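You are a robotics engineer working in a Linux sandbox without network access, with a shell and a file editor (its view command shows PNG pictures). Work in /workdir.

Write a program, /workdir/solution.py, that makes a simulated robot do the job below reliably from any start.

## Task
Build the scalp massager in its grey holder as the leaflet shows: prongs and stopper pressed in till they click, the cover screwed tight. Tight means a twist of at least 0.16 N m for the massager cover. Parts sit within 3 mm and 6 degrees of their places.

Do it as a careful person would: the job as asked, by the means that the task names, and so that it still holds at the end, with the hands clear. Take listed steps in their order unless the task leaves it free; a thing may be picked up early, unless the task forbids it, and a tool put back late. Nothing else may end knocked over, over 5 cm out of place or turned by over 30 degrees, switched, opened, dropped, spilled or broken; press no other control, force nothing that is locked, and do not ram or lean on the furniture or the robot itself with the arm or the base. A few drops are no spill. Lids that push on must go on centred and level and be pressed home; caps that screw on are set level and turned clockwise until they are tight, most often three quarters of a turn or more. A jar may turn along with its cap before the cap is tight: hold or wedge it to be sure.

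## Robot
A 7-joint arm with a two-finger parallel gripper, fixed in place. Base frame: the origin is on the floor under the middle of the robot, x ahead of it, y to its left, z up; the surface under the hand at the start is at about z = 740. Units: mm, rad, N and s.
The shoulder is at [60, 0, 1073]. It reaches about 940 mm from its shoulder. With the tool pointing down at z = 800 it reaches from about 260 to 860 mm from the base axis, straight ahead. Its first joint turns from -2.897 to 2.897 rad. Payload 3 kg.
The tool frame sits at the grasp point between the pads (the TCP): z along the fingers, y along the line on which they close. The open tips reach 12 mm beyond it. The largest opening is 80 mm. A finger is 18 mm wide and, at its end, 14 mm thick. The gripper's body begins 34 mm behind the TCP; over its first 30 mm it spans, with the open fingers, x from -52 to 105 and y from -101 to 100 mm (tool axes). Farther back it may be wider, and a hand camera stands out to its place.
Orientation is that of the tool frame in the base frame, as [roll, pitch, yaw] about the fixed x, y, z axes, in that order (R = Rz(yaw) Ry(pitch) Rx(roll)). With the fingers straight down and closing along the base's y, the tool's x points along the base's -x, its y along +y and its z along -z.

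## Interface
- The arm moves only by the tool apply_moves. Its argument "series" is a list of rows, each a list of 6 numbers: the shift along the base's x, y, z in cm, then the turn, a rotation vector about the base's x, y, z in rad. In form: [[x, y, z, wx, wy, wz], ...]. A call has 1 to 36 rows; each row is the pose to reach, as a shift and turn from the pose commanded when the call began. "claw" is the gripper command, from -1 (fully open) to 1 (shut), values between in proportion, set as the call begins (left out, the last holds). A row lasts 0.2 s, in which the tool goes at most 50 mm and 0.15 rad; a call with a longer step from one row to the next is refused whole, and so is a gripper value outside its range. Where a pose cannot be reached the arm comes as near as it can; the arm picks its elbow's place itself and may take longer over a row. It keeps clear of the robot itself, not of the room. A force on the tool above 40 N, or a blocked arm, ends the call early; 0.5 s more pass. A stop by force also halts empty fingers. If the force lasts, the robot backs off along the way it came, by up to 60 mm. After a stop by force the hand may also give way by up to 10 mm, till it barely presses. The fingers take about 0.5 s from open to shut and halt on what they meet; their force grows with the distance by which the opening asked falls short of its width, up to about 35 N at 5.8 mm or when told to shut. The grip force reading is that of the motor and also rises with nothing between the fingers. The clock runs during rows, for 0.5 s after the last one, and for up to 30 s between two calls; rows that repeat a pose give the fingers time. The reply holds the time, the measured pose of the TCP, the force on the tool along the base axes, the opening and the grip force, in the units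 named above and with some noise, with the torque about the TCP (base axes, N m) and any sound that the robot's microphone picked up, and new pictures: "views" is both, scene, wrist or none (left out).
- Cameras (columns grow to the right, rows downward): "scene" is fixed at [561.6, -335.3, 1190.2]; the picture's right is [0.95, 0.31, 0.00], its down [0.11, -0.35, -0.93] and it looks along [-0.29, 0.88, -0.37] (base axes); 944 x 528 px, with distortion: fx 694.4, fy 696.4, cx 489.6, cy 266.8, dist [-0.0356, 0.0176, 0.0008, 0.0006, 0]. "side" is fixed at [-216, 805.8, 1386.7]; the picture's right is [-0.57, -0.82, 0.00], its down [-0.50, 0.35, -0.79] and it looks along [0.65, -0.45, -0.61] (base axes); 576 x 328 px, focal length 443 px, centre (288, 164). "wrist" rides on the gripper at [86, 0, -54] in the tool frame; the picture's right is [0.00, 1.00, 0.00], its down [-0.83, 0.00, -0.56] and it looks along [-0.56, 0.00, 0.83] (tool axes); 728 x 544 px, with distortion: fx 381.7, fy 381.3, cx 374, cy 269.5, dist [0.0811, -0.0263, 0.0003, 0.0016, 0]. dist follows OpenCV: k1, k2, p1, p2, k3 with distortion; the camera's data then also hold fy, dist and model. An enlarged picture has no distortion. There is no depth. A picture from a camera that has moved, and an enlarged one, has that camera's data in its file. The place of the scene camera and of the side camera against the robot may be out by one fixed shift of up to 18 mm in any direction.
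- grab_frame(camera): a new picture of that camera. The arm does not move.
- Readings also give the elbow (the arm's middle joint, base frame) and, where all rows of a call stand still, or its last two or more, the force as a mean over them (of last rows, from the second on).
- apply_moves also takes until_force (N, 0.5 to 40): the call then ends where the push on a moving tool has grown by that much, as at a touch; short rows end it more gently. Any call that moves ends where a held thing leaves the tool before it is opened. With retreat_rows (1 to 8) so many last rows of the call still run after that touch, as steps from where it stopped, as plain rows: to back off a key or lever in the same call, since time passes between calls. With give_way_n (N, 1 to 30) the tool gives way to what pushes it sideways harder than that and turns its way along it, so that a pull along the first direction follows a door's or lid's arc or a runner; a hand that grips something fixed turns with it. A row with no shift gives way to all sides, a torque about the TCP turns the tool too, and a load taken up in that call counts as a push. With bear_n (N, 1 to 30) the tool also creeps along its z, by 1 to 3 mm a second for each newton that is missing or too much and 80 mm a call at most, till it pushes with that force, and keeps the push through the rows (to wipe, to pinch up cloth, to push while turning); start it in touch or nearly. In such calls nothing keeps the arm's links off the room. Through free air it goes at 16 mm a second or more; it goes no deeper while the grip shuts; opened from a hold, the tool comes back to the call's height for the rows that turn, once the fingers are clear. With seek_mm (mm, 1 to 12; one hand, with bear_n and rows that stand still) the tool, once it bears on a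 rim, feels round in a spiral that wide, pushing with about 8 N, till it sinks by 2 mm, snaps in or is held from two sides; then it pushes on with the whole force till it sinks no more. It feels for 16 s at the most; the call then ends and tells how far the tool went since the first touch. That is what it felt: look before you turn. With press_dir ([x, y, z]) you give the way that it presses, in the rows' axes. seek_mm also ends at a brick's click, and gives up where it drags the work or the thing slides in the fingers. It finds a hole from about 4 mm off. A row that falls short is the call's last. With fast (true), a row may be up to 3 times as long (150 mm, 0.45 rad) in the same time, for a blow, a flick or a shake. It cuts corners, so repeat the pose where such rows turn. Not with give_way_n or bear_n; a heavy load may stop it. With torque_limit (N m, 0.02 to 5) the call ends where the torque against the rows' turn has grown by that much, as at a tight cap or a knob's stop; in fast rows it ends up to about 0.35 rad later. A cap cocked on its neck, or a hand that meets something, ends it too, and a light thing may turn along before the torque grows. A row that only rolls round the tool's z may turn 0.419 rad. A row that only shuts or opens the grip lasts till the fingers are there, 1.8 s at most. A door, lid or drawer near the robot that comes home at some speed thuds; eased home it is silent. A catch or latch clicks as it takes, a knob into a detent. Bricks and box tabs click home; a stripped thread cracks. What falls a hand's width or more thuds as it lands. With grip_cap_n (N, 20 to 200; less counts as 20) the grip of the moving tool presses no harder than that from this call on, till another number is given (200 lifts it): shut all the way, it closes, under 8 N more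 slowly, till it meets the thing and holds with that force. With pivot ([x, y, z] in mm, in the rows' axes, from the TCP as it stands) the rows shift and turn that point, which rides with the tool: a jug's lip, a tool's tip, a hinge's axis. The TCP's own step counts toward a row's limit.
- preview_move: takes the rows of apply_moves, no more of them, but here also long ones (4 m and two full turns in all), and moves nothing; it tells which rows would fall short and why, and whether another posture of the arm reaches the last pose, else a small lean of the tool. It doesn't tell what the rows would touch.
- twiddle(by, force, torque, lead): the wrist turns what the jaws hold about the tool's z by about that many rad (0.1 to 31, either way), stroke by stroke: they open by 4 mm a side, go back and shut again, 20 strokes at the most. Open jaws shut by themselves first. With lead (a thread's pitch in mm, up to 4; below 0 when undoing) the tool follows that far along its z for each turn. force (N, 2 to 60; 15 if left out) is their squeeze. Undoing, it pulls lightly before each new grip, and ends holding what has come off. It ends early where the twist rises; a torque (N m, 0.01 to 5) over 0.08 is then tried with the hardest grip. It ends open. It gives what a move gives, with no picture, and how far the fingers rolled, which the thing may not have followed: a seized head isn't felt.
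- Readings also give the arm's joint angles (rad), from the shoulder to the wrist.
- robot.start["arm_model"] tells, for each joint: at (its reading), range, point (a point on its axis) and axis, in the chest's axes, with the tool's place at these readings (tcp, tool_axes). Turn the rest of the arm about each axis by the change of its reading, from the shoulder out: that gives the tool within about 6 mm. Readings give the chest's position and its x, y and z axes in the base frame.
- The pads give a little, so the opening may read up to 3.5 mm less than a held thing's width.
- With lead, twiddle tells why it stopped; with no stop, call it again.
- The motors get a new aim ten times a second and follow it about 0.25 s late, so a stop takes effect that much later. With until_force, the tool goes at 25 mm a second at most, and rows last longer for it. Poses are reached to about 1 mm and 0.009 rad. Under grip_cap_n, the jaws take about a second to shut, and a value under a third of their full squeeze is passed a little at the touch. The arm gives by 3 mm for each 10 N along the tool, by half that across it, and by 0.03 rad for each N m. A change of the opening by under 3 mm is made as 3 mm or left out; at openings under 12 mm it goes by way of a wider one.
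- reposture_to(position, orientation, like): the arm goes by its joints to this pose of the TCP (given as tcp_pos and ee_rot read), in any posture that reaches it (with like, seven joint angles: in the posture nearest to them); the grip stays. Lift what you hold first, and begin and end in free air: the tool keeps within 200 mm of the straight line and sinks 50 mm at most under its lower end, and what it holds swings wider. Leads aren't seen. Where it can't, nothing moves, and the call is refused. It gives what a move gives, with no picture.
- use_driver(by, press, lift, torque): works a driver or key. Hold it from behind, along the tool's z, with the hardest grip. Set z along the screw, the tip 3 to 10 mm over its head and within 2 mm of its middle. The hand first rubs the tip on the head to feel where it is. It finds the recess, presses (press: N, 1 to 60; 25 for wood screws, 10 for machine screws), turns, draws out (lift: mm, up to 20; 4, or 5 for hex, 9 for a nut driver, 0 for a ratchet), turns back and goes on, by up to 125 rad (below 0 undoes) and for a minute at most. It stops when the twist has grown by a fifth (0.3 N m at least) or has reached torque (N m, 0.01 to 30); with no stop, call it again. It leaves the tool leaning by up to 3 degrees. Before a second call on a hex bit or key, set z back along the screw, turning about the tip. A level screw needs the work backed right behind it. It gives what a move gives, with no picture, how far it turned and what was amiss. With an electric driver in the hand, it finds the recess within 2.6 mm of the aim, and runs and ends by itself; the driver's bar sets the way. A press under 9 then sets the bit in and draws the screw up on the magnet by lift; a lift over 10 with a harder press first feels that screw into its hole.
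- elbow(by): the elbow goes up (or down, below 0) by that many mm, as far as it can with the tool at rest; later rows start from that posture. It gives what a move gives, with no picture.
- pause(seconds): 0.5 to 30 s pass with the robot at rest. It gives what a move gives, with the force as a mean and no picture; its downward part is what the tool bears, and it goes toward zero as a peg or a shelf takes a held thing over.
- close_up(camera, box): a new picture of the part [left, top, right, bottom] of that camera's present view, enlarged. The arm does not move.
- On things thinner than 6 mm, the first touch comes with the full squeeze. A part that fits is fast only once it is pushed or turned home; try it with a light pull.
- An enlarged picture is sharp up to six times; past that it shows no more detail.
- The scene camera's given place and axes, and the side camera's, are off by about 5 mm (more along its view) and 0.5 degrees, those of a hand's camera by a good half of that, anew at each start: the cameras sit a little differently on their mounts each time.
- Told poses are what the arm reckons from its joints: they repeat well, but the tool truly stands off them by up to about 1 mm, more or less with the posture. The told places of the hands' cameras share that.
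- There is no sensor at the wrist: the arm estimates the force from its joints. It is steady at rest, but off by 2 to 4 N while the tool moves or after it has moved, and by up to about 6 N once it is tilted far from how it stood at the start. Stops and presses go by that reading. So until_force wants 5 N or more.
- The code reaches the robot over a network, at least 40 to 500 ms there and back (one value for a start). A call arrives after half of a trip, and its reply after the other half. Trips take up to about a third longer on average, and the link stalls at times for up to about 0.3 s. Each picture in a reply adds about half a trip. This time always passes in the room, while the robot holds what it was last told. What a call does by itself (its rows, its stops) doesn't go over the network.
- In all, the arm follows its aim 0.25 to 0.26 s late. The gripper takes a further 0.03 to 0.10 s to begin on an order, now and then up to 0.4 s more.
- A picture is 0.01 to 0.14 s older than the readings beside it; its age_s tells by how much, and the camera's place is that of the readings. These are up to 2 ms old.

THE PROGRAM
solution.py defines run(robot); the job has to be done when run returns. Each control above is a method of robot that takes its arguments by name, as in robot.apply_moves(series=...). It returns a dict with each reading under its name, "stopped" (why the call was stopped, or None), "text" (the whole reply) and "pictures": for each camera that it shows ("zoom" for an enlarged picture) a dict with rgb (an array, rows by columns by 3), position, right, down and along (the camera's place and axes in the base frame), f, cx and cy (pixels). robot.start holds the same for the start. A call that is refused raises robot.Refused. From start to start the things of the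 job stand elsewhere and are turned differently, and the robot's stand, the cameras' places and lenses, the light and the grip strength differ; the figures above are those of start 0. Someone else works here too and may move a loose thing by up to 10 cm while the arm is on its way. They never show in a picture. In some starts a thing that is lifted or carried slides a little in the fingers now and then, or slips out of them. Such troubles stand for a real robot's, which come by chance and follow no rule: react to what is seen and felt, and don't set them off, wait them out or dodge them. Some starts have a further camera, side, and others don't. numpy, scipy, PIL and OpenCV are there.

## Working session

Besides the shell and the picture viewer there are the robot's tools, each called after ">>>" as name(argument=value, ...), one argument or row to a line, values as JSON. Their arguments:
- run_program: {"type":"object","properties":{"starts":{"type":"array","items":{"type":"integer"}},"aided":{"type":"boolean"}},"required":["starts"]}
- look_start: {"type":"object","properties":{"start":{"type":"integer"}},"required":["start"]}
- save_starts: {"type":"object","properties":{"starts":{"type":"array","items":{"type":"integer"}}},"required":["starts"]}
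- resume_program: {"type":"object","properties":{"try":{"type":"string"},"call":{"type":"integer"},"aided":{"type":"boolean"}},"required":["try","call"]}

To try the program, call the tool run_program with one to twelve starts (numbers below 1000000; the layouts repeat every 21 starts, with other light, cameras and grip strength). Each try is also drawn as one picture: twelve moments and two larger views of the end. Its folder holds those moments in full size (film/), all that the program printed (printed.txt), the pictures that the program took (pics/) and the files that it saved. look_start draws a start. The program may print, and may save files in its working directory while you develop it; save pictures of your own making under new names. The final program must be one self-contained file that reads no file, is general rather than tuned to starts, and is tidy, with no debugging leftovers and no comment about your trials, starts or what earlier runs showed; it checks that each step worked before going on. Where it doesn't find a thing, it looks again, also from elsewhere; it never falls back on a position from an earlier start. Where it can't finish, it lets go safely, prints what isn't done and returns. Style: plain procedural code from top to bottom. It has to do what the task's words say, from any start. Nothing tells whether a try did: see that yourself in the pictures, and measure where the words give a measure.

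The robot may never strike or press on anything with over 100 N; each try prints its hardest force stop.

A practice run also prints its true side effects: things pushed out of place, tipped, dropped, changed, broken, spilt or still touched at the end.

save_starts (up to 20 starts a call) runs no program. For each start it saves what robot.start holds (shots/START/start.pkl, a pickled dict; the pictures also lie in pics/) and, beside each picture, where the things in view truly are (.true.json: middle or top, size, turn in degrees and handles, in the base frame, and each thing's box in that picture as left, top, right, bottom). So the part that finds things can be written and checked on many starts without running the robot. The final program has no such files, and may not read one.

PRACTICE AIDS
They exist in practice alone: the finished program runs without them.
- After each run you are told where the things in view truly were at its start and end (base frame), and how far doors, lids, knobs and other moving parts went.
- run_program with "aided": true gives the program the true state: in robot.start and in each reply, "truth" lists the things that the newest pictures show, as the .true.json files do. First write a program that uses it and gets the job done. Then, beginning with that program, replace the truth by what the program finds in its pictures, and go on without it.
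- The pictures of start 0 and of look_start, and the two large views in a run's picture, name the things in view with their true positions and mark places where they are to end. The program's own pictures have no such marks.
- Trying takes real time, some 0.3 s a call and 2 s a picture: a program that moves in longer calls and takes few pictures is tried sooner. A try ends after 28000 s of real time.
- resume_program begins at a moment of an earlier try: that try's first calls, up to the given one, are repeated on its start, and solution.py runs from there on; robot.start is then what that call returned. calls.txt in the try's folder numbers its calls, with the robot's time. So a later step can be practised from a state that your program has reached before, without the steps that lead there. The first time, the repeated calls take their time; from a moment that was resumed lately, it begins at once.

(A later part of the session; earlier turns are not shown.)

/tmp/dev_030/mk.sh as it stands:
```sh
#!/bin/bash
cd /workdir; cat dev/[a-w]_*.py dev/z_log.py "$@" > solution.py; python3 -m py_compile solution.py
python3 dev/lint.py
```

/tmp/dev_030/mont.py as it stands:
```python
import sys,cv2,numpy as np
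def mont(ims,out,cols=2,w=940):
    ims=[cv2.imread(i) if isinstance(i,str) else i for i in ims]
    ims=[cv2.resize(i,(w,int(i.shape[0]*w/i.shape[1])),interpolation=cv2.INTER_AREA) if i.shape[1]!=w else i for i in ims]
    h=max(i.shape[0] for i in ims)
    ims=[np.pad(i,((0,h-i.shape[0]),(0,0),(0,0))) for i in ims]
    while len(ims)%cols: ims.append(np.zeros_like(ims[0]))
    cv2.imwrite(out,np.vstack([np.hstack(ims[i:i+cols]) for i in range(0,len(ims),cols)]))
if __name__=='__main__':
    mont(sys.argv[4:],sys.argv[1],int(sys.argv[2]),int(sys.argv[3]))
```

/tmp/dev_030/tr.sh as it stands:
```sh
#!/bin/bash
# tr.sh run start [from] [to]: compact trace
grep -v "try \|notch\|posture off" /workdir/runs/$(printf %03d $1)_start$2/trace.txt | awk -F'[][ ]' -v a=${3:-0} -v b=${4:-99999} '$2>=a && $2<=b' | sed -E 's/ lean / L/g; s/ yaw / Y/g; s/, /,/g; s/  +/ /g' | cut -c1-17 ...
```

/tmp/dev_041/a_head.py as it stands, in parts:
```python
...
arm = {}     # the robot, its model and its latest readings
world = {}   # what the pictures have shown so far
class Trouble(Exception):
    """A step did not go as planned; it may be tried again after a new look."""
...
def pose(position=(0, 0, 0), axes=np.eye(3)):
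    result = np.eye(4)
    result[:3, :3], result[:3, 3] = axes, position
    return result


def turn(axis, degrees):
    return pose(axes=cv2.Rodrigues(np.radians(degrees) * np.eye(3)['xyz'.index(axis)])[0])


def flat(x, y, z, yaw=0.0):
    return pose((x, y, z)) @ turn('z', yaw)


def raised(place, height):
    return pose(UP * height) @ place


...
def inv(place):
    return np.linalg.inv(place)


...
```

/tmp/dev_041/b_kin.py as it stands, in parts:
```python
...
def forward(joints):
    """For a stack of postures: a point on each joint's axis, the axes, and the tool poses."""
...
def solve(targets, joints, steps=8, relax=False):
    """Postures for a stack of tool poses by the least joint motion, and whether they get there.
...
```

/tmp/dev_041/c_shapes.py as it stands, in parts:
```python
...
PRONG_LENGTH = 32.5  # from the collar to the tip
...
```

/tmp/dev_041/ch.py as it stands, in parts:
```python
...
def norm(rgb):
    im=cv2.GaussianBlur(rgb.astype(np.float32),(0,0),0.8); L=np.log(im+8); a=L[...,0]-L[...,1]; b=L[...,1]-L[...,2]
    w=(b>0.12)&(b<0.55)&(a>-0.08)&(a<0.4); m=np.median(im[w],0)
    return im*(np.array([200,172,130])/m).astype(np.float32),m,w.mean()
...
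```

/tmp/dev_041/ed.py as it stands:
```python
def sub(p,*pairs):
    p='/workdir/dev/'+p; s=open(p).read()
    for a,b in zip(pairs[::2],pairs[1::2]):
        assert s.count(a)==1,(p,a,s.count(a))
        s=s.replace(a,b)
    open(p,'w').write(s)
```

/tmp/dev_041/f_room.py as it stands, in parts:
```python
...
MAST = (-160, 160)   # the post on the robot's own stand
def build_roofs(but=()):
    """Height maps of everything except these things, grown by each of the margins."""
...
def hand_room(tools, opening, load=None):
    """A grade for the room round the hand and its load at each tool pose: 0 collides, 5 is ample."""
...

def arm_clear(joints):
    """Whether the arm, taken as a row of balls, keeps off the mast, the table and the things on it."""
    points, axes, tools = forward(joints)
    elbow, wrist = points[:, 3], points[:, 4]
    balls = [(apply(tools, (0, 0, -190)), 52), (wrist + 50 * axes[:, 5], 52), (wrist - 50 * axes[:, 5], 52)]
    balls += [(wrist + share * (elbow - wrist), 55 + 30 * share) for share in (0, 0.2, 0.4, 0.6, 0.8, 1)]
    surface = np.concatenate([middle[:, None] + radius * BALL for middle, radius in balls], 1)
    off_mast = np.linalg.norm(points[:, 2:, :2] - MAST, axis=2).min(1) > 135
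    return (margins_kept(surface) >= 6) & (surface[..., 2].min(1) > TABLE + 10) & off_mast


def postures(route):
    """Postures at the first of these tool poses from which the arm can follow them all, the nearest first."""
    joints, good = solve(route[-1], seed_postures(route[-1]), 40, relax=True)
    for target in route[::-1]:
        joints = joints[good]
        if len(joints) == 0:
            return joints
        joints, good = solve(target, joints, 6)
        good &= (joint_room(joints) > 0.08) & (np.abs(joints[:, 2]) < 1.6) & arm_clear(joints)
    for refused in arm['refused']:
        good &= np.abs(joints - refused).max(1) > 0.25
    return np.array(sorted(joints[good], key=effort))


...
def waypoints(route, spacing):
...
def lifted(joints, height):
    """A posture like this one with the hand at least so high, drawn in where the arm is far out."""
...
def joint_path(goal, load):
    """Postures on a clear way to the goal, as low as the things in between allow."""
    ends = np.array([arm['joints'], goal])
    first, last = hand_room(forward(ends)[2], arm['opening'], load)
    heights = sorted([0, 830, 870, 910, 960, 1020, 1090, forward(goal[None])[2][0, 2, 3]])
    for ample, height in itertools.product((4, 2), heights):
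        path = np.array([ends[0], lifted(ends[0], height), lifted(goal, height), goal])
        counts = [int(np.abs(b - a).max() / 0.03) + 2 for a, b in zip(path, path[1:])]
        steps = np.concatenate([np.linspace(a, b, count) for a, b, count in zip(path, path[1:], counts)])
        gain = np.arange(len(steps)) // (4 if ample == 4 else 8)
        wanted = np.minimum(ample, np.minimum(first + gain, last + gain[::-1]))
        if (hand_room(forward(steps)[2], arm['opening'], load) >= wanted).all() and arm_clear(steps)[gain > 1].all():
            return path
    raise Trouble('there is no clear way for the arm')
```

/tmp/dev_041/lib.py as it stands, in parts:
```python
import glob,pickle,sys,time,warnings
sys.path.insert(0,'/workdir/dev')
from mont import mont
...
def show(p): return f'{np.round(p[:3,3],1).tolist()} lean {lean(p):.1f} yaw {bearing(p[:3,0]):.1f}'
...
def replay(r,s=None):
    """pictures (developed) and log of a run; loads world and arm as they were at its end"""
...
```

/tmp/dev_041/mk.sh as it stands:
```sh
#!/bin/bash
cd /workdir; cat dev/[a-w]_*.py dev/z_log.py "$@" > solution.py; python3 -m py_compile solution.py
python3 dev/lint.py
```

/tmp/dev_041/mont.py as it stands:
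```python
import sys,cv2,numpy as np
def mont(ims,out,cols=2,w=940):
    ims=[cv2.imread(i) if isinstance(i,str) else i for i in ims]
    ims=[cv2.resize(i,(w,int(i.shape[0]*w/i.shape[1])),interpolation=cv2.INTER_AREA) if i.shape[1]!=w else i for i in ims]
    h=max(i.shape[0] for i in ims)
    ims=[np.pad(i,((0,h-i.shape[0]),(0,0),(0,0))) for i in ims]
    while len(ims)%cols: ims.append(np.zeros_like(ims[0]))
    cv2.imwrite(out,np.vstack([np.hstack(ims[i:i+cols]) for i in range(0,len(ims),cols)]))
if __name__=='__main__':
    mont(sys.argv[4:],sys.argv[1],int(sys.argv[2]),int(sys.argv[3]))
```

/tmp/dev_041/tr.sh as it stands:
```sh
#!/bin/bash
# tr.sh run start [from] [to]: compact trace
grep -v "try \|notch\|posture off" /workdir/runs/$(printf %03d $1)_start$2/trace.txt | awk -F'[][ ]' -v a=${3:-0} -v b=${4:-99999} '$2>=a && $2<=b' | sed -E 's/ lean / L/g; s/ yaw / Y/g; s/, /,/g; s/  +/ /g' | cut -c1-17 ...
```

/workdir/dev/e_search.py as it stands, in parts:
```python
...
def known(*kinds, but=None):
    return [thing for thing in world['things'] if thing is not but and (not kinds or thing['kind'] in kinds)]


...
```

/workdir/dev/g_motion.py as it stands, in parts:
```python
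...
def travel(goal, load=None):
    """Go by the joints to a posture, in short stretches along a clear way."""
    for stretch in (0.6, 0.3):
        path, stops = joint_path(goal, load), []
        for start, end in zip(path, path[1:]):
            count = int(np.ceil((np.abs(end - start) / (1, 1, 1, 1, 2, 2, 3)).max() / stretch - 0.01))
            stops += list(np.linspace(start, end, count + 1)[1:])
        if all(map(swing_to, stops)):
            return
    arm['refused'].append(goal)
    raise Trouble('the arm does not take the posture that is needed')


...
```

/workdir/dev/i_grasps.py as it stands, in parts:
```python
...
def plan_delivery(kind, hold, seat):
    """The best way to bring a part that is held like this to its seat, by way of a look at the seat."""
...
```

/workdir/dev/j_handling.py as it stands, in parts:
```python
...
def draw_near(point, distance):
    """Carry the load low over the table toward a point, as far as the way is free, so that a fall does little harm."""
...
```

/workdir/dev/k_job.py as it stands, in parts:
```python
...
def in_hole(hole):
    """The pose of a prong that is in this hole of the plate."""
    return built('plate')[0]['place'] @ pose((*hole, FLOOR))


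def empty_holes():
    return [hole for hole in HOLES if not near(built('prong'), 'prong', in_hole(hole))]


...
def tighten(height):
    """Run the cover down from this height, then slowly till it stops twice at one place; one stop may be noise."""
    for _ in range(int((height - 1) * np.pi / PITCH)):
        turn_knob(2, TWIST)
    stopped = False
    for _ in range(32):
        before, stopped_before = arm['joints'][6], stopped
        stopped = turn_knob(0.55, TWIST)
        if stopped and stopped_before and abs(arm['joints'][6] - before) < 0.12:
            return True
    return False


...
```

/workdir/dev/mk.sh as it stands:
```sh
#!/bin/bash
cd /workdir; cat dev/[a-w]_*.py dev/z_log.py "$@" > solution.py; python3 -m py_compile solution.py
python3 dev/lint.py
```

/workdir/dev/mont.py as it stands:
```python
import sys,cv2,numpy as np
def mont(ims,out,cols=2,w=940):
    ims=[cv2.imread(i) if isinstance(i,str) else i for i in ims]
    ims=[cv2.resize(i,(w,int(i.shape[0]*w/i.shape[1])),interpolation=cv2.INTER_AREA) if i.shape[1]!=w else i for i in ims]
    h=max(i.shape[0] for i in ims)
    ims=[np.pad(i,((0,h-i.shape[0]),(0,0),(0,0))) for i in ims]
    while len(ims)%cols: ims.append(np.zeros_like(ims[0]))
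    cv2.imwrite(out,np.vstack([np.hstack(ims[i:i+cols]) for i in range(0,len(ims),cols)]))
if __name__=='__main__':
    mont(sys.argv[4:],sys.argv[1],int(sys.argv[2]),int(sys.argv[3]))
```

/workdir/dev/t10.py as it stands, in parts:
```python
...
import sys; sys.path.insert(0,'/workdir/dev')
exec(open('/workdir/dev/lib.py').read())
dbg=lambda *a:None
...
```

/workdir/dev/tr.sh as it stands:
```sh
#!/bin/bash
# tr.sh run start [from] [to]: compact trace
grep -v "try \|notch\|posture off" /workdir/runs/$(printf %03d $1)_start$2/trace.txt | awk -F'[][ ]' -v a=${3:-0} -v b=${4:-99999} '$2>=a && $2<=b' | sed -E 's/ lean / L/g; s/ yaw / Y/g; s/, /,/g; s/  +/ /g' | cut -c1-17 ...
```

>>> run_program(
  starts=[47,61,43,44,24,27],
)

```text
start 47: the program ran to its end; ended at 826 s after 456 calls; force stops 0; side effects: none; picture: runs/045_start47/film.png
truly, at the start (base frame, mm): prong plate middle [531.0, 602.0, 747.0], turned -71.0 degrees; oil tank middle [657.0, 485.0, 776.0], turned -82.0 degrees; roller prong middle [604.0, 410.0, 746.0], turned 171.0 degrees; roller prong middle [331.0, 343.0, 746.0], turned -165.0 degrees; roller prong middle [599.0, 344.0, 746.0], turned -8.0 degrees; roller prong middle [512.0, 360.0, 752.0], turned 58.0 degrees; roller prong middle [516.0, 265.0, 746.0], turned -91.0 degrees; massager cover middle [421.0, 213.0, 774.0], turned 134.0 degrees; filler stopper middle [284.0, 425.0, 783.0], turned 45.0 degrees; massager leaflet middle [692.0, 233.0, 873.0], turned -132.0 degrees; prong block middle [344.0, 486.0, 760.0], turned -135.0 degrees
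truly, at the end (base frame, mm): prong plate middle [446.0, 361.0, 791.0], turned 43.0 degrees; oil tank middle [446.0, 361.0, 825.0], turned -89.0 degrees; roller prong middle [446.0, 361.0, 781.0], turned -12.0 degrees; roller prong middle [447.0, 384.0, 781.0], turned -75.0 degrees; roller prong middle [423.0, 362.0, 781.0], turned -17.0 degrees; roller prong middle [445.0, 338.0, 781.0], turned 109.0 degrees; roller prong middle [469.0, 360.0, 781.0], turned -48.0 degrees; massager cover middle [446.0, 361.0, 823.0], turned 147.0 degrees; filler stopper middle [446.0, 361.0, 864.0], turned 41.0 degrees; prong block middle [344.0, 486.0, 760.0], turned -135.0 degrees; massager leaflet middle [692.0, 233.0, 873.0], turned -132.0 degrees; address label middle [699.0, 680.0, 815.0], turned -135.0 degrees
truly, parts that move: pink mailer right inner wall turns from 90 (shut) to 0 (open) degrees: 0 at the start, 0 to 0 on the way, 0 at the end; pink mailer right wall top turns from 90 (shut) to 0 (open) degrees: 0 at the start, 0 to 0 on the way, 0 at the end
The massager is built.
cpu 90 70 pics 457 calls 6 clicks

start 61: the program ran to its end; ended at 1217 s after 531 calls; force stops 0; side effects: none; picture: runs/045_start61/film.png
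truly, at the start (base frame, mm): prong plate middle [190.0, 713.0, 747.0], turned -55.0 degrees; oil tank middle [407.0, 749.0, 776.0], turned -121.0 degrees; roller prong middle [715.0, 564.0, 745.0], turned -101.0 degrees; roller prong middle [455.0, 365.0, 746.0], turned -88.0 degrees; roller prong middle [357.0, 658.0, 746.0], turned -60.0 degrees; roller prong middle [497.0, 494.0, 746.0], turned -60.0 degrees; roller prong middle [383.0, 579.0, 747.0], turned -52.0 degrees; massager cover middle [578.0, 574.0, 774.0], turned 69.0 degrees; filler stopper middle [405.0, 425.0, 783.0], turned 135.0 degrees
truly, at the end (base frame, mm): prong plate middle [452.0, 623.0, 791.0], turned -47.0 degrees; oil tank middle [452.0, 623.0, 825.0], turned 163.0 degrees; roller prong middle [453.0, 646.0, 781.0], turned -136.0 degrees; roller prong middle [452.0, 623.0, 781.0], turned -53.0 degrees; roller prong middle [475.0, 622.0, 781.0], turned -165.0 degrees; roller prong middle [451.0, 600.0, 781.0], turned -19.0 degrees; roller prong middle [429.0, 624.0, 781.0], turned -168.0 degrees; massager cover middle [452.0, 623.0, 823.0], turned 51.0 degrees; filler stopper middle [452.0, 623.0, 864.0], turned 137.0 degrees; prong block middle [344.0, 485.0, 760.0], turned -45.0 degrees; massager leaflet middle [653.0, 829.0, 873.0], turned -44.0 degrees; address label middle [133.0, 875.0, 815.0], turned -45.0 degrees
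truly, parts that move: pink mailer right inner wall turns from 90 (shut) to 0 (open) degrees: 0 at the start, 0 to 0 on the way, 0 at the end; pink mailer right wall top turns from 90 (shut) to 0 (open) degrees: 0 at the start, 0 to 0 on the way, 0 at the end; pink mailer right outer wall turns from 90 (shut) to 0 (open) degrees: -0 at the start, -0 to -0 on the way, -0 at the end; pink mailer right front ear turns from 90 (shut) to 0 (open) degrees: -0 at the start, -0 to -0 on the way, -0 at the end
The massager is built.
cpu 107 78 pics 532 calls 6 clicks

start 43: the program ran to its end; ended at 992 s after 516 calls; force stops 0; side effects: none; picture: runs/045_start43/film.png
truly, at the start (base frame, mm): prong plate middle [786.0, 187.0, 747.0], turned 93.0 degrees; oil tank middle [918.0, 177.0, 776.0], turned 79.0 degrees; roller prong middle [849.0, 47.0, 747.0], turned 151.0 degrees; roller prong middle [620.0, -98.0, 746.0], turned -34.0 degrees; roller prong middle [882.0, -126.0, 746.0], turned 167.0 degrees; roller prong middle [724.0, 7.0, 746.0], turned 155.0 degrees; massager cover middle [757.0, -164.0, 774.0], turned -168.0 degrees; filler stopper middle [665.0, -175.0, 783.0], turned 90.0 degrees
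truly, at the end (base frame, mm): prong plate middle [810.0, -29.0, 791.0], turned 88.0 degrees; oil tank middle [811.0, -29.0, 825.0], turned 66.0 degrees; roller prong middle [794.0, -12.0, 781.0], turned 128.0 degrees; roller prong middle [826.0, -46.0, 781.0], turned 136.0 degrees; roller prong middle [827.0, -13.0, 781.0], turned -139.0 degrees; roller prong middle [793.0, -45.0, 781.0], turned -110.0 degrees; massager cover middle [810.0, -29.0, 823.0], turned -32.0 degrees; filler stopper middle [811.0, -29.0, 864.0], turned 149.0 degrees; prong block middle [665.0, -90.0, 760.0], turned -90.0 degrees; massager leaflet middle [1092.0, 54.0, 873.0], turned -94.0 degrees; address label middle [763.0, 375.0, 815.0], turned -90.0 degrees
truly, parts that move: pink mailer right inner wall turns from 90 (shut) to 0 (open) degrees: 0 at the start, 0 to 0 on the way, 0 at the end; pink mailer right wall top turns from 90 (shut) to 0 (open) degrees: 0 at the start, 0 to 0 on the way, 0 at the end; pink mailer right front ear turns from 90 (shut) to 0 (open) degrees: -0 at the start, -0 to -0 on the way, -0 at the end; pink mailer right outer wall turns from 90 (shut) to 0 (open) degrees: -0 at the start, -0 to -0 on the way, -0 at the end; pink mailer right back ear turns from 90 (shut) to 0 (open) degrees: 0 at the start, 0 to 0 on the way, 0 at the end
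The massager is built.
cpu 127 75 pics 517 calls 6 clicks

start 44: the program ran to its end; ended at 917 s after 474 calls; force stops 0; side effects: none; picture: runs/045_start44/film.png
truly, at the start (base frame, mm): prong plate middle [31.0, 570.0, 747.0], turned 2.0 degrees; oil tank middle [321.0, 763.0, 776.0], turned -161.0 degrees; roller prong middle [414.0, 527.0, 746.0], turned 68.0 degrees; roller prong middle [224.0, 767.0, 746.0], turned 118.0 degrees; roller prong middle [95.0, 456.0, 746.0], turned -168.0 degrees; roller prong middle [402.0, 473.0, 746.0], turned -39.0 degrees; roller prong middle [152.0, 753.0, 746.0], turned 9.0 degrees; massager cover middle [398.0, 616.0, 774.0], turned 9.0 degrees; filler stopper middle [364.0, 524.0, 783.0], turned -179.0 degrees; address label middle [-175.0, 613.0, 815.0], turned 0.0 degrees; balm tin middle [-195.0, 505.0, 750.0], turned 0.0 degrees; label feeder middle [-175.0, 656.0, 777.0], turned 0.0 degrees; pink mailer right inner wall middle [-287.0, 589.0, 741.0], turned to 0.0 degrees (shut 90.0, open 0.0); prong block middle [279.0, 523.0, 760.0], turned 1.0 degrees; pink mailer right front ear middle [-359.0, 501.0, 741.0], turned to -0.0 degrees (shut 90.0, open 0.0); pink mailer right wall top middle [-319.0, 589.0, 741.0], turned to 0.0 degrees (shut 90.0, open 0.0)
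truly, at the end (base frame, mm): prong plate middle [231.0, 660.0, 791.0], turned -2.0 degrees; oil tank middle [231.0, 660.0, 825.0], turned -161.0 degrees; roller prong middle [231.0, 660.0, 781.0], turned -63.0 degrees; roller prong middle [247.0, 643.0, 781.0], turned -39.0 degrees; roller prong middle [248.0, 676.0, 781.0], turned -124.0 degrees; roller prong middle [214.0, 644.0, 781.0], turned -135.0 degrees; roller prong middle [215.0, 677.0, 781.0], turned -83.0 degrees; massager cover middle [231.0, 660.0, 823.0], turned 19.0 degrees; filler stopper middle [231.0, 660.0, 864.0], turned -126.0 degrees; prong block middle [279.0, 523.0, 760.0], turned 1.0 degrees; massager leaflet middle [161.0, 931.0, 873.0], turned 4.0 degrees; address label middle [-175.0, 613.0, 815.0], turned 0.0 degrees
truly, parts that move: pink mailer right inner wall turns from 90 (shut) to 0 (open) degrees: 0 at the start, 0 to 0 on the way, 0 at the end; pink mailer right front ear turns from 90 (shut) to 0 (open) degrees: -0 at the start, -0 to -0 on the way, -0 at the end; pink mailer right wall top turns from 90 (shut) to 0 (open) degrees: 0 at the start, 0 to 0 on the way, 0 at the end; pink mailer right outer wall turns from 90 (shut) to 0 (open) degrees: -0 at the start, -0 to -0 on the way, -0 at the end
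The massager is built.
cpu 82 68 pics 474 calls 6 clicks

start 24: the program ran to its end; ended at 873 s after 474 calls; force stops 0; side effects: none; picture: runs/045_start24/film.png
truly, at the start (base frame, mm): prong plate middle [106.0, 657.0, 747.0], turned -80.0 degrees; oil tank middle [300.0, 718.0, 776.0], turned -150.0 degrees; roller prong middle [582.0, 523.0, 746.0], turned 106.0 degrees; roller prong middle [231.0, 623.0, 746.0], turned -137.0 degrees; roller prong middle [502.0, 583.0, 746.0], turned 16.0 degrees; roller prong middle [472.0, 600.0, 746.0], turned 67.0 degrees; roller prong middle [367.0, 296.0, 746.0], turned -29.0 degrees; massager cover middle [431.0, 496.0, 774.0], turned 152.0 degrees; filler stopper middle [385.0, 383.0, 783.0], turned 133.0 degrees; balm tin middle [-64.0, 778.0, 750.0], turned -45.0 degrees; address label middle [27.0, 840.0, 815.0], turned -45.0 degrees; prong block middle [326.0, 445.0, 760.0], turned -47.0 degrees
truly, at the end (base frame, mm): prong plate middle [346.0, 588.0, 791.0], turned -47.0 degrees; oil tank middle [347.0, 588.0, 825.0], turned -173.0 degrees; roller prong middle [323.0, 588.0, 781.0], turned -21.0 degrees; roller prong middle [345.0, 565.0, 781.0], turned -91.0 degrees; roller prong middle [369.0, 587.0, 781.0], turned -29.0 degrees; roller prong middle [347.0, 611.0, 781.0], turned -108.0 degrees; roller prong middle [346.0, 588.0, 781.0], turned -31.0 degrees; massager cover middle [346.0, 588.0, 823.0], turned 166.0 degrees; filler stopper middle [347.0, 588.0, 864.0], turned 133.0 degrees; prong block middle [326.0, 445.0, 760.0], turned -47.0 degrees; massager leaflet middle [452.0, 863.0, 873.0], turned -46.0 degrees; address label middle [27.0, 840.0, 815.0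], turned -45.0 degrees
truly, parts that move: pink mailer right inner wall turns from 90 (shut) to 0 (open) degrees: 0 at the start, 0 to 0 on the way, 0 at the end; pink mailer right wall top turns from 90 (shut) to 0 (open) degrees: 0 at the start, 0 to 0 on the way, 0 at the end; pink mailer right front ear turns from 90 (shut) to 0 (open) degrees: -0 at the start, -0 to -0 on the way, -0 at the end; pink mailer right outer wall turns from 90 (shut) to 0 (open) degrees: -0 at the start, -0 to -0 on the way, -0 at the end
place tank: the tank has slipped out of the fingers
The massager is built.
cpu 88 72 pics 475 calls 6 clicks

start 27: the program ran to its end; ended at 1212 s after 649 calls; force stops 0; side effects: none; picture: runs/045_start27/film.png
truly, at the start (base frame, mm): prong plate middle [259.0, 632.0, 747.0], turned -62.0 degrees; oil tank middle [248.0, 806.0, 776.0], turned 101.0 degrees; roller prong middle [363.0, 746.0, 746.0], turned -50.0 degrees; roller prong middle [260.0, 444.0, 746.0], turned -137.0 degrees; roller prong middle [382.0, 490.0, 746.0], turned -118.0 degrees; roller prong middle [368.0, 367.0, 746.0], turned 107.0 degrees; roller prong middle [532.0, 640.0, 746.0], turned -20.0 degrees; massager cover middle [493.0, 464.0, 774.0], turned -21.0 degrees; filler stopper middle [417.0, 382.0, 783.0], turned 135.0 degrees; prong block middle [357.0, 442.0, 760.0], turned -45.0 degrees
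truly, at the end (base frame, mm): prong plate middle [417.0, 588.0, 791.0], turned 134.0 degrees; oil tank middle [418.0, 588.0, 825.0], turned 66.0 degrees; roller prong middle [418.0, 611.0, 781.0], turned 157.0 degrees; roller prong middle [417.0, 588.0, 781.0], turned -42.0 degrees; roller prong middle [394.0, 588.0, 781.0], turned -15.0 degrees; roller prong middle [417.0, 565.0, 781.0], turned 35.0 degrees; roller prong middle [440.0, 587.0, 781.0], turned -9.0 degrees; massager cover middle [417.0, 588.0, 823.0], turned -4.0 degrees; filler stopper middle [418.0, 588.0, 864.0], turned 119.0 degrees; prong block middle [357.0, 442.0, 760.0], turned -45.0 degrees; massager leaflet middle [611.0, 802.0, 873.0], turned -40.0 degrees; address label middle [98.0, 840.0, 815.0], turned -45.0 degrees
truly, parts that move: pink mailer right inner wall turns from 90 (shut) to 0 (open) degrees: 0 at the start, 0 to 0 on the way, 0 at the end; pink mailer right wall top turns from 90 (shut) to 0 (open) degrees: 0 at the start, 0 to 0 on the way, 0 at the end; pink mailer right outer wall turns from 90 (shut) to 0 (open) degrees: -0 at the start, -0 to -0 on the way, -0 at the end; pink mailer right lid wing turns from 90 (shut) to 0 (open) degrees: 0 at the start, 0 to 0 on the way, 0 at the end
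place plate: the arm was stopped on its way: the held thing left the tool
place prong: there is no clear way for the arm
place prong: there is no clear way for the arm
place prong: there is no clear way for the arm
place prong: the arm was stopped on its way: the held thing left the tool
The massager is built.
cpu 119 97 pics 650 calls 6 clicks
```

```bash
cd /workdir; cp -r dev /tmp/dev_045; dev/tr.sh 45 27 | grep -B7 -A3 "no clear way" | cut -c1-160 | head -60; for s in 47 61 43 44 24 27; do echo == $s; grep "turned" runs/045_start$s/trace.txt | tail -4 | sed -E 's/ +/ /g'| cut -c1-170; grep -c turned runs/045_start$s/trace.txt; grep "lowered tank" runs/045_start$s/trace.txt | awk '{printf "%s ",$NF}'; echo; done
```

```text
[157 p35] held [528.1,648.9,747.0] L83.1 Y83.7 -> [527.3,647.0,746.9] L83.1 Y84.9 0.88
[164 p35] parked [235.3,587.8,746.9] L83.0 Y180.0 left -0.2
[168 p36] fetch prong [235.6,588.3,746.9] L83.0 Y180.0 (1,38) 5 25
[173 p37] hover prong [235.6,588.3,746.9] L83.0 Y180.0 -> [236.6,589.3,747.0] L83.1 Y179.7 0.96
[178 p37] reached,left -0.4 off [-0.2 -0.3 0.3]
[179 p37] grip 13.0
[180 p38] held [236.6,589.3,747.0] L83.1 Y179.7 -> [236.3,590.1,747.0] L83.1 Y179.2 0.94
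[182 p38] TROUBLE place_prong there is no clear way for the arm
[187 p38] parked [257.3,603.8,746.9] L83.0 Y180.0 left -0.3
[192 p39] refit plate [416.2,588.1,784.0] L0.0 Y-45.3 -> [416.7,588.6,783.9] L0.0 Y-45.2 0.93
[192 p39] refit head [439.8,588.5,788.6] L0.0 Y-45.2 -> [439.8,588.5,788.6] L0.0 Y-45.2 0.0
--
[192 p39] refit head [393.7,588.7,788.6] L0.0 Y-45.2 -> [393.7,588.7,788.6] L0.0 Y-45.2 0.0
[192 p39] refit head [416.6,565.6,788.6] L0.0 Y-45.2 -> [416.6,565.6,788.6] L0.0 Y-45.2 0.0
[194 p40] fetch prong [257.8,603.8,746.9] L83.0 Y180.0 (1,38) 5 25
[197 p41] hover prong [257.8,603.8,746.9] L83.0 Y180.0 -> [258.5,603.5,747.0] L83.1 Y-180.0 0.94
[201 p41] reached,left -0.4 off [-0. -0.1 0.5]
[202 p41] grip 13.0
[203 p42] held [258.5,603.5,747.0] L83.1 Y-180.0 -> [258.4,603.9,747.0] L83.1 Y179.7 0.88
[205 p42] TROUBLE place_prong there is no clear way for the arm
[210 p42] parked [257.3,603.8,746.9] L83.0 Y180.0 left -0.1
[215 p43] refit plate [416.7,588.6,784.0] L0.0 Y-45.2 -> [416.6,588.6,783.9] L0.0 Y-45.2 0.93
[215 p43] refit head [439.7,588.5,788.6] L0.0 Y-45.2 -> [439.7,588.5,788.6] L0.0 Y-45.2 0.0
--
[215 p43] refit head [393.6,588.7,788.6] L0.0 Y-45.2 -> [393.6,588.7,788.6] L0.0 Y-45.2 0.0
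[215 p43] refit head [416.5,565.5,788.6] L0.0 Y-45.2 -> [416.5,565.5,788.6] L0.0 Y-45.2 0.0
[217 p44] fetch prong [257.3,603.9,746.9] L83.0 Y180.0 (1,38) 5 25
[220 p45] hover prong [257.3,603.9,746.9] L83.0 Y180.0 -> [257.5,604.1,747.0] L83.1 Y-179.8 0.96
[224 p45] reached,left 0.0 off [0.2 0.1 0.1]
[225 p45] grip 13.0
[226 p46] held [257.5,604.1,747.0] L83.1 Y-179.8 -> [257.4,604.2,747.0] L83.1 Y179.9 0.94
[228 p46] TROUBLE place_prong there is no clear way for the arm
[233 p46] parked [257.3,603.8,746.9] L83.0 Y180.0 left -0.0
[238 p47] refit plate [416.6,588.6,784.0] L0.0 Y-45.2 -> [416.7,588.7,783.9] L0.0 Y-45.2 0.95
[238 p47] refit head [439.8,588.6,788.6] L0.0 Y-45.2 -> [439.8,588.6,788.6] L0.0 Y-45.2 0.0
== 47
[418 p64] turned 0.55 [446.3 361.4 853.8] -1.094 [0.0, 0.01, 0.04] [-4.2, -4.2, 10.3] 32.2
[419 p64] turned 0.55 [446.4 362.4 851.8] -0.581 [0.26, -0.22, 0.13] [-3.0, -3.1, 8.9] 30.8
[420 p64] turned 0.55 stopped in row 10: the torque [446.7 362.7 851.5] -0.471 [-0.12, 0.08, 0.09] [0.5, 1.3, -1.1] 28.2
[421 p64] turned 0.55 stopped in row 3: the torque g [446.7 362.7 851.5] -0.466 [0.17, -0.04, 0.06] [-1.3, -0.2, 0.6] 28.8
12
3.2 
== 61
[490 p72] turned 0.55 [452.6 622.8 853.1] -0.567 [0.05, 0.04, 0.16] [-3.8, -10.3, 13.3] 32.8
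[491 p72] turned 0.55 [451.7 622.6 852.9] -0.073 [0.07, -0.03, 0.54] [-3.5, -10.0, 12.7] 33.6
[492 p72] turned 0.55 stopped in row 5: the torque g [452. 623. 852.8] -0.04 [0.18, -0.07, 0.22] [0.4, -2.1, 0.1] 33.2
[493 p72] turned 0.55 stopped in row 3: the torque g [452. 622.8 852.7] -0.038 [0.21, 0.03, 0.11] [-0.1, -1.9, -0.4] 33.0
29
-0.6 
== 43
[474 p69] turned 0.55 [810.5 -29.6 853.9] 0.962 [-0.29, 0.39, -0.05] [-5.6, 3.2, 13.1] 29.6
[475 p69] turned 0.55 [811. -29.3 853.8] 1.468 [-0.11, 0.22, 0.26] [-4.4, 2.7, 11.6] 30.4
[482 p69] turned 0.55 stopped in row 36: the torque [810.5 -29.5 853.7] -2.143 [-0.1, 0.07, -0.06] [1.0, -0.5, 0.5] 29.7
[483 p69] turned 0.55 stopped in row 4: the torque g [810.3 -29.5 853.7] -2.129 [-0.15, -0.05, -0.07] [0.5, 0.1, 1.1] 30.2
15
-0.3 
== 44
[427 p62] turned 0.55 [230.6 661.3 852. ] 0.756 [-0.01, -0.2, 0.08] [0.5, -7.6, 13.5] 36.4
[428 p62] turned 0.55 [231.8 660.5 851.6] 1.243 [-0.26, -0.27, 0.43] [3.5, -9.6, 11.0] 33.3
[435 p62] turned 0.55 stopped in row 6: the torque g [231.1 660.7 853.5] -2.512 [0.1, -0.05, 0.1] [2.0, -2.2, 0.1] 37.2
[436 p62] turned 0.55 stopped in row 3: the torque g [231.1 660.7 853.4] -2.51 [0.1, 0.02, 0.13] [2.1, -2.4, 1.0] 36.9
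19
0.2 
== 24
[434 p66] turned 0.55 [346.6 586.6 855.6] -0.019 [-0.17, 0.16, -0.02] [-5.5, -7.1, 11.4] 34.9
[435 p66] turned 0.55 [346.1 587.2 855.3] 0.476 [0.16, 0.21, 0.27] [-4.9, -9.6, 12.2] 35.1
[436 p66] turned 0.55 stopped in row 9: the torque g [345.6 586.8 855.3] 0.571 [0.04, 0.03, 0.09] [-0.1, -1.0, 0.7] 35.2
[437 p66] turned 0.55 stopped in row 3: the torque g [345.5 587. 855.3] 0.574 [0.07, 0.17, -0.03] [0.3, -1.2, 1.3] 35.0
14
2.1 
== 27
[608 p91] turned 0.55 [417.4 587.5 852.9] -0.548 [-0.01, 0.15, -0.16] [-2.1, -8.3, 11.1] 33.4
[609 p91] turned 0.55 [417.1 587.7 852.6] -0.044 [-0.02, -0.09, -0.06] [-3.2, -8.4, 13.2] 32.8
[610 p91] turned 0.55 stopped in row 33: the torque [416.8 587.4 852.5] 0.393 [-0.03, -0.03, -0.03] [-0.5, -1.7, 1.6] 33.1
[611 p91] turned 0.55 stopped in row 4: the torque g [416.3 587.1 852.5] 0.405 [0.03, -0.11, 0.03] [0.2, -1.7, 0.8] 33.6
24
0.1 
```

```bash
cd /workdir; sed -n 180,186p runs/045_start27/calls.txt | cut -c1-300; cat > /tmp/u7.py <<'E'
import sys; sys.path.insert(0,'/workdir/dev')
exec(open('/workdir/dev/lib.py').read())
np.set_printoptions(precision=2,suppress=True,linewidth=160)
P=replay(45,27); arm['failed']=[]; arm['refused']=[]
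for k in (42,):
    l=P[k]['log']; world['things']=l['things']; arm.update(joints=l['joints'],tool=l['tool'],opening=l['opening'])
    for t in known(): print(t['kind'],show(t['place']))
    place=flat(258.4,603.9,747.0,179.7)@turn('y',83.1)
    arm['load']={'kind':'prong','hold':inv(l['tool'])@place,'width':13}
    def glide(target,*a,**k):
        for w in waypoints([arm['tool'],target],10): arm['joints']=solve(w[None],arm['joints'][None],6)[0][0]
        arm['tool']=target
    glide(raised(arm['tool'],45))
    seat=in_hole(empty_holes()[0])@pose((0,0,PRONG_LENGTH-9))
    build_roofs(); draw_near(seat[:3,3],120)
    plan=plan_delivery('prong',arm['load']['hold'],seat); print(arm['joints'],plan['joints'],show(arm['tool']),show(plan['route'][0]))
    goal=plan['joints']; load=arm['load']
    ends = np.array([arm['joints'], goal])
    first, last = hand_room(forward(ends)[2], arm['opening'], load); print(first,last)
    for height in (0,830,870,910,960,1020,1090):
        path = np.array([ends[0], lifted(ends[0], height), lifted(goal, height), goal])
        counts = [int(np.abs(b - a).max() / 0.03) + 2 for a, b in zip(path, path[1:])]
        steps = np.concatenate([np.linspace(a, b, count) for a, b, count in zip(path, path[1:], counts)])
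        print(height,counts,''.join(map(str,hand_room(forward(steps)[2], arm['opening'], load))),''.join(str(int(x)) for x in arm_clear(steps)), forward(path)[2][:,2,3])
E
python3 /tmp/u7.py
```

```text
180 307.6 s apply_moves
181 309.5 s apply_moves
182 311.0 s apply_moves
183 312.8 s apply_moves
184 313.8 s apply_moves
185 315.1 s reposture_to
186 317.1 s apply_moves
holder [416.6, 587.3, 740.0] lean 0.0 yaw 135.2
leaflet [548.8, 729.7, 741.1] lean 27.0 yaw -39.9
block [344.5, 454.6, 739.7] lean 0.0 yaw -44.7
cover [492.3, 464.9, 739.6] lean 0.0 yaw -0.1
tank [246.8, 806.2, 740.1] lean 0.0 yaw -0.9
prong [376.4, 496.4, 747.0] lean 83.1 yaw 127.2
prong [365.1, 753.2, 747.0] lean 83.1 yaw 65.5
prong [375.7, 366.7, 747.0] lean 83.1 yaw -7.5
stopper [417.0, 382.1, 779.1] lean 0.0 yaw -0.5
plate [416.7, 588.6, 784.0] lean 0.0 yaw -45.2
prong [415.8, 587.9, 788.8] lean 0.0 yaw -45.3
[ 1.29  0.69 -0.03  1.84 -1.09  0.71 -0.98] [ 1.99  0.9  -0.94  1.92 -0.21  0.39  1.54] [315.0, 598.5, 801.6] lean 141.8 yaw 0.2 [400.5, 588.7, 873.2] lean 135.1 yaw -179.7
5 5
0 [2, 86, 2] 555555555443333222220000001222222222110000000000000000000000000000000000002455555555555555 111111111111111111111111111111111111111111111111111111111111111111111111111111111111111111 [801.6  801.6  873.24 873.24]
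830 [4, 87, 2] 555555555555555555555444444433334444443221211110000000000000000000000000000124455555555555555 111111111111111111111111111111111111111111111111111111111111111111111111111111111111111111111 [801.6  830.   873.24 873.24]
870 [6, 89, 2] 5555555555555555555555555555555555555555555555555555554444322321110000122211012345555555555555555 1111111111111111111111111111111111111111111111111111111111111111111111111111111111111111111111111 [801.6  870.   873.24 873.24]
910 [9, 90, 4] 5555555555555555555555555555555555555555555555555555555555555555555555555555555555555555555555555555555 1111111111111111111111111111111111111111111111111111111111111111111111111111111111111111111111100000001 [801.6  910.   910.   873.24]
960 [12, 92, 7] 555555555555555555555555555555555555555555555555555555555555555555555555555555555555555555555555555555555555555 111111111111111111111111111111111111111111111111111111111111111111111111111111111111111111111111100000000000001 [801.6  960.   960.   873.24]
1020 [15, 93, 10] 5555555555555555555555555555555555555555555555555555555555555555555555555555555555555555555555555555555555555555555555 1111111111111111111111111111111111111111111111111111111111111111111111111111111111111111111111111111100000000000000001 [ 801.6  1020.   1020.    873.24]
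1090 [17, 95, 13] 55555555555555555555555555555555555555555555555555555555555555555555555555555555555555555555555555555555555555555555555555555 11111111111111111111111111111111111111111111111111111111111111111111111111111111111111111111111111111111111110000000000000001 [ 801.6  1090.   1090.    873.24]
```

```bash
cd /workdir; python3 - <<'E'
exec(open('/workdir/dev/ed.py').read())
sub('f_room.py', "def arm_clear(joints):", "def arm_clear(joints, from_mast=135):",
"axis=2).min(1) > 135", "axis=2).min(1) > from_mast",
"(np.abs(joints[:, 2]) < 1.6) & arm_clear(joints)", "(np.abs(joints[:, 2]) < 1.6) & arm_clear(joints, 155)",
"""    raise Trouble('there is no clear way for the arm')""", """    arm['refused'].append(goal)
    raise Trouble('there is no clear way for the arm')""")
sub('k_job.py', "    for _ in range(32):\n", "    for _ in range(45):\n")
E
cat >> /tmp/u7.py <<'E'
for h in (0,910,960): print(np.linalg.norm(forward(lifted(goal,h)[None])[0][:,2:,:2]-MAST,axis=2).min())
print(joint_path(goal,load))
E
python3 /tmp/u7.py | tail -18 | cut -c1-200
```

```text
plate [416.7, 588.6, 784.0] lean 0.0 yaw -45.2
prong [415.8, 587.9, 788.8] lean 0.0 yaw -45.3
[ 1.29  0.69 -0.03  1.84 -1.09  0.71 -0.98] [ 0.78  0.87 -0.02  1.33  0.79  1.32 -2.22] [315.0, 598.5, 801.6] lean 141.8 yaw 0.2 [473.7, 568.7, 873.2] lean 135.1 yaw -29.7
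5 5
0 [2, 64, 2] 55555420000000000000000000000000000000000000000023444324555555555555 11111111111111111111111111111111111111111111111111111111111111111111 [801.6  801.6  873.24 873.24]
830 [4, 63, 2] 555555555555555444332123333322222211111222334444545554455555555555555 111111111111111111111111111111111111111111111111111111111111111111111 [801.6  830.   873.24 873.24]
870 [6, 62, 2] 5555555555555555555555555555555555555555555555555555555555555555555555 1111111111111111111111111111111111111111111111111111111111111111111111 [801.6  870.   873.24 873.24]
910 [9, 60, 3] 555555555555555555555555555555555555555555555555555555555555555555555555 111111111111111111111111111111111111111111111111111111111111111111111111 [801.6  910.   910.   873.24]
960 [12, 58, 6] 5555555555555555555555555555555555555555555555555555555555555555555555555555 1111111111111111111111111111111111111111111111111111111111111111111111111111 [801.6  960.   960.   873.24]
1020 [15, 55, 8] 555555555555555555555555555555555555555555555555555555555555555555555555555555 111111111111111111111111111111111111111111111111111111111111111111111111111111 [ 801.6  1020.   1020.   
1090 [17, 53, 11] 555555555555555555555555555555555555555555555555555555555555555555555555555555555 111111111111111111111111111111111111111111111111111111111111111111111111111111111 [ 801.6  1090.   1
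392.0863498516188
383.3691906209665
373.0792862905441
[[ 1.29  0.69 -0.03  1.84 -1.09  0.71 -0.98]
 [ 1.27  0.55  0.    1.89 -1.02  0.77 -1.09]
 [ 0.78  0.87 -0.02  1.33  0.79  1.32 -2.22]
 [ 0.78  0.87 -0.02  1.33  0.79  1.32 -2.22]]
```

```bash
cd /workdir; dev/mk.sh
```

```text
(no output)
```

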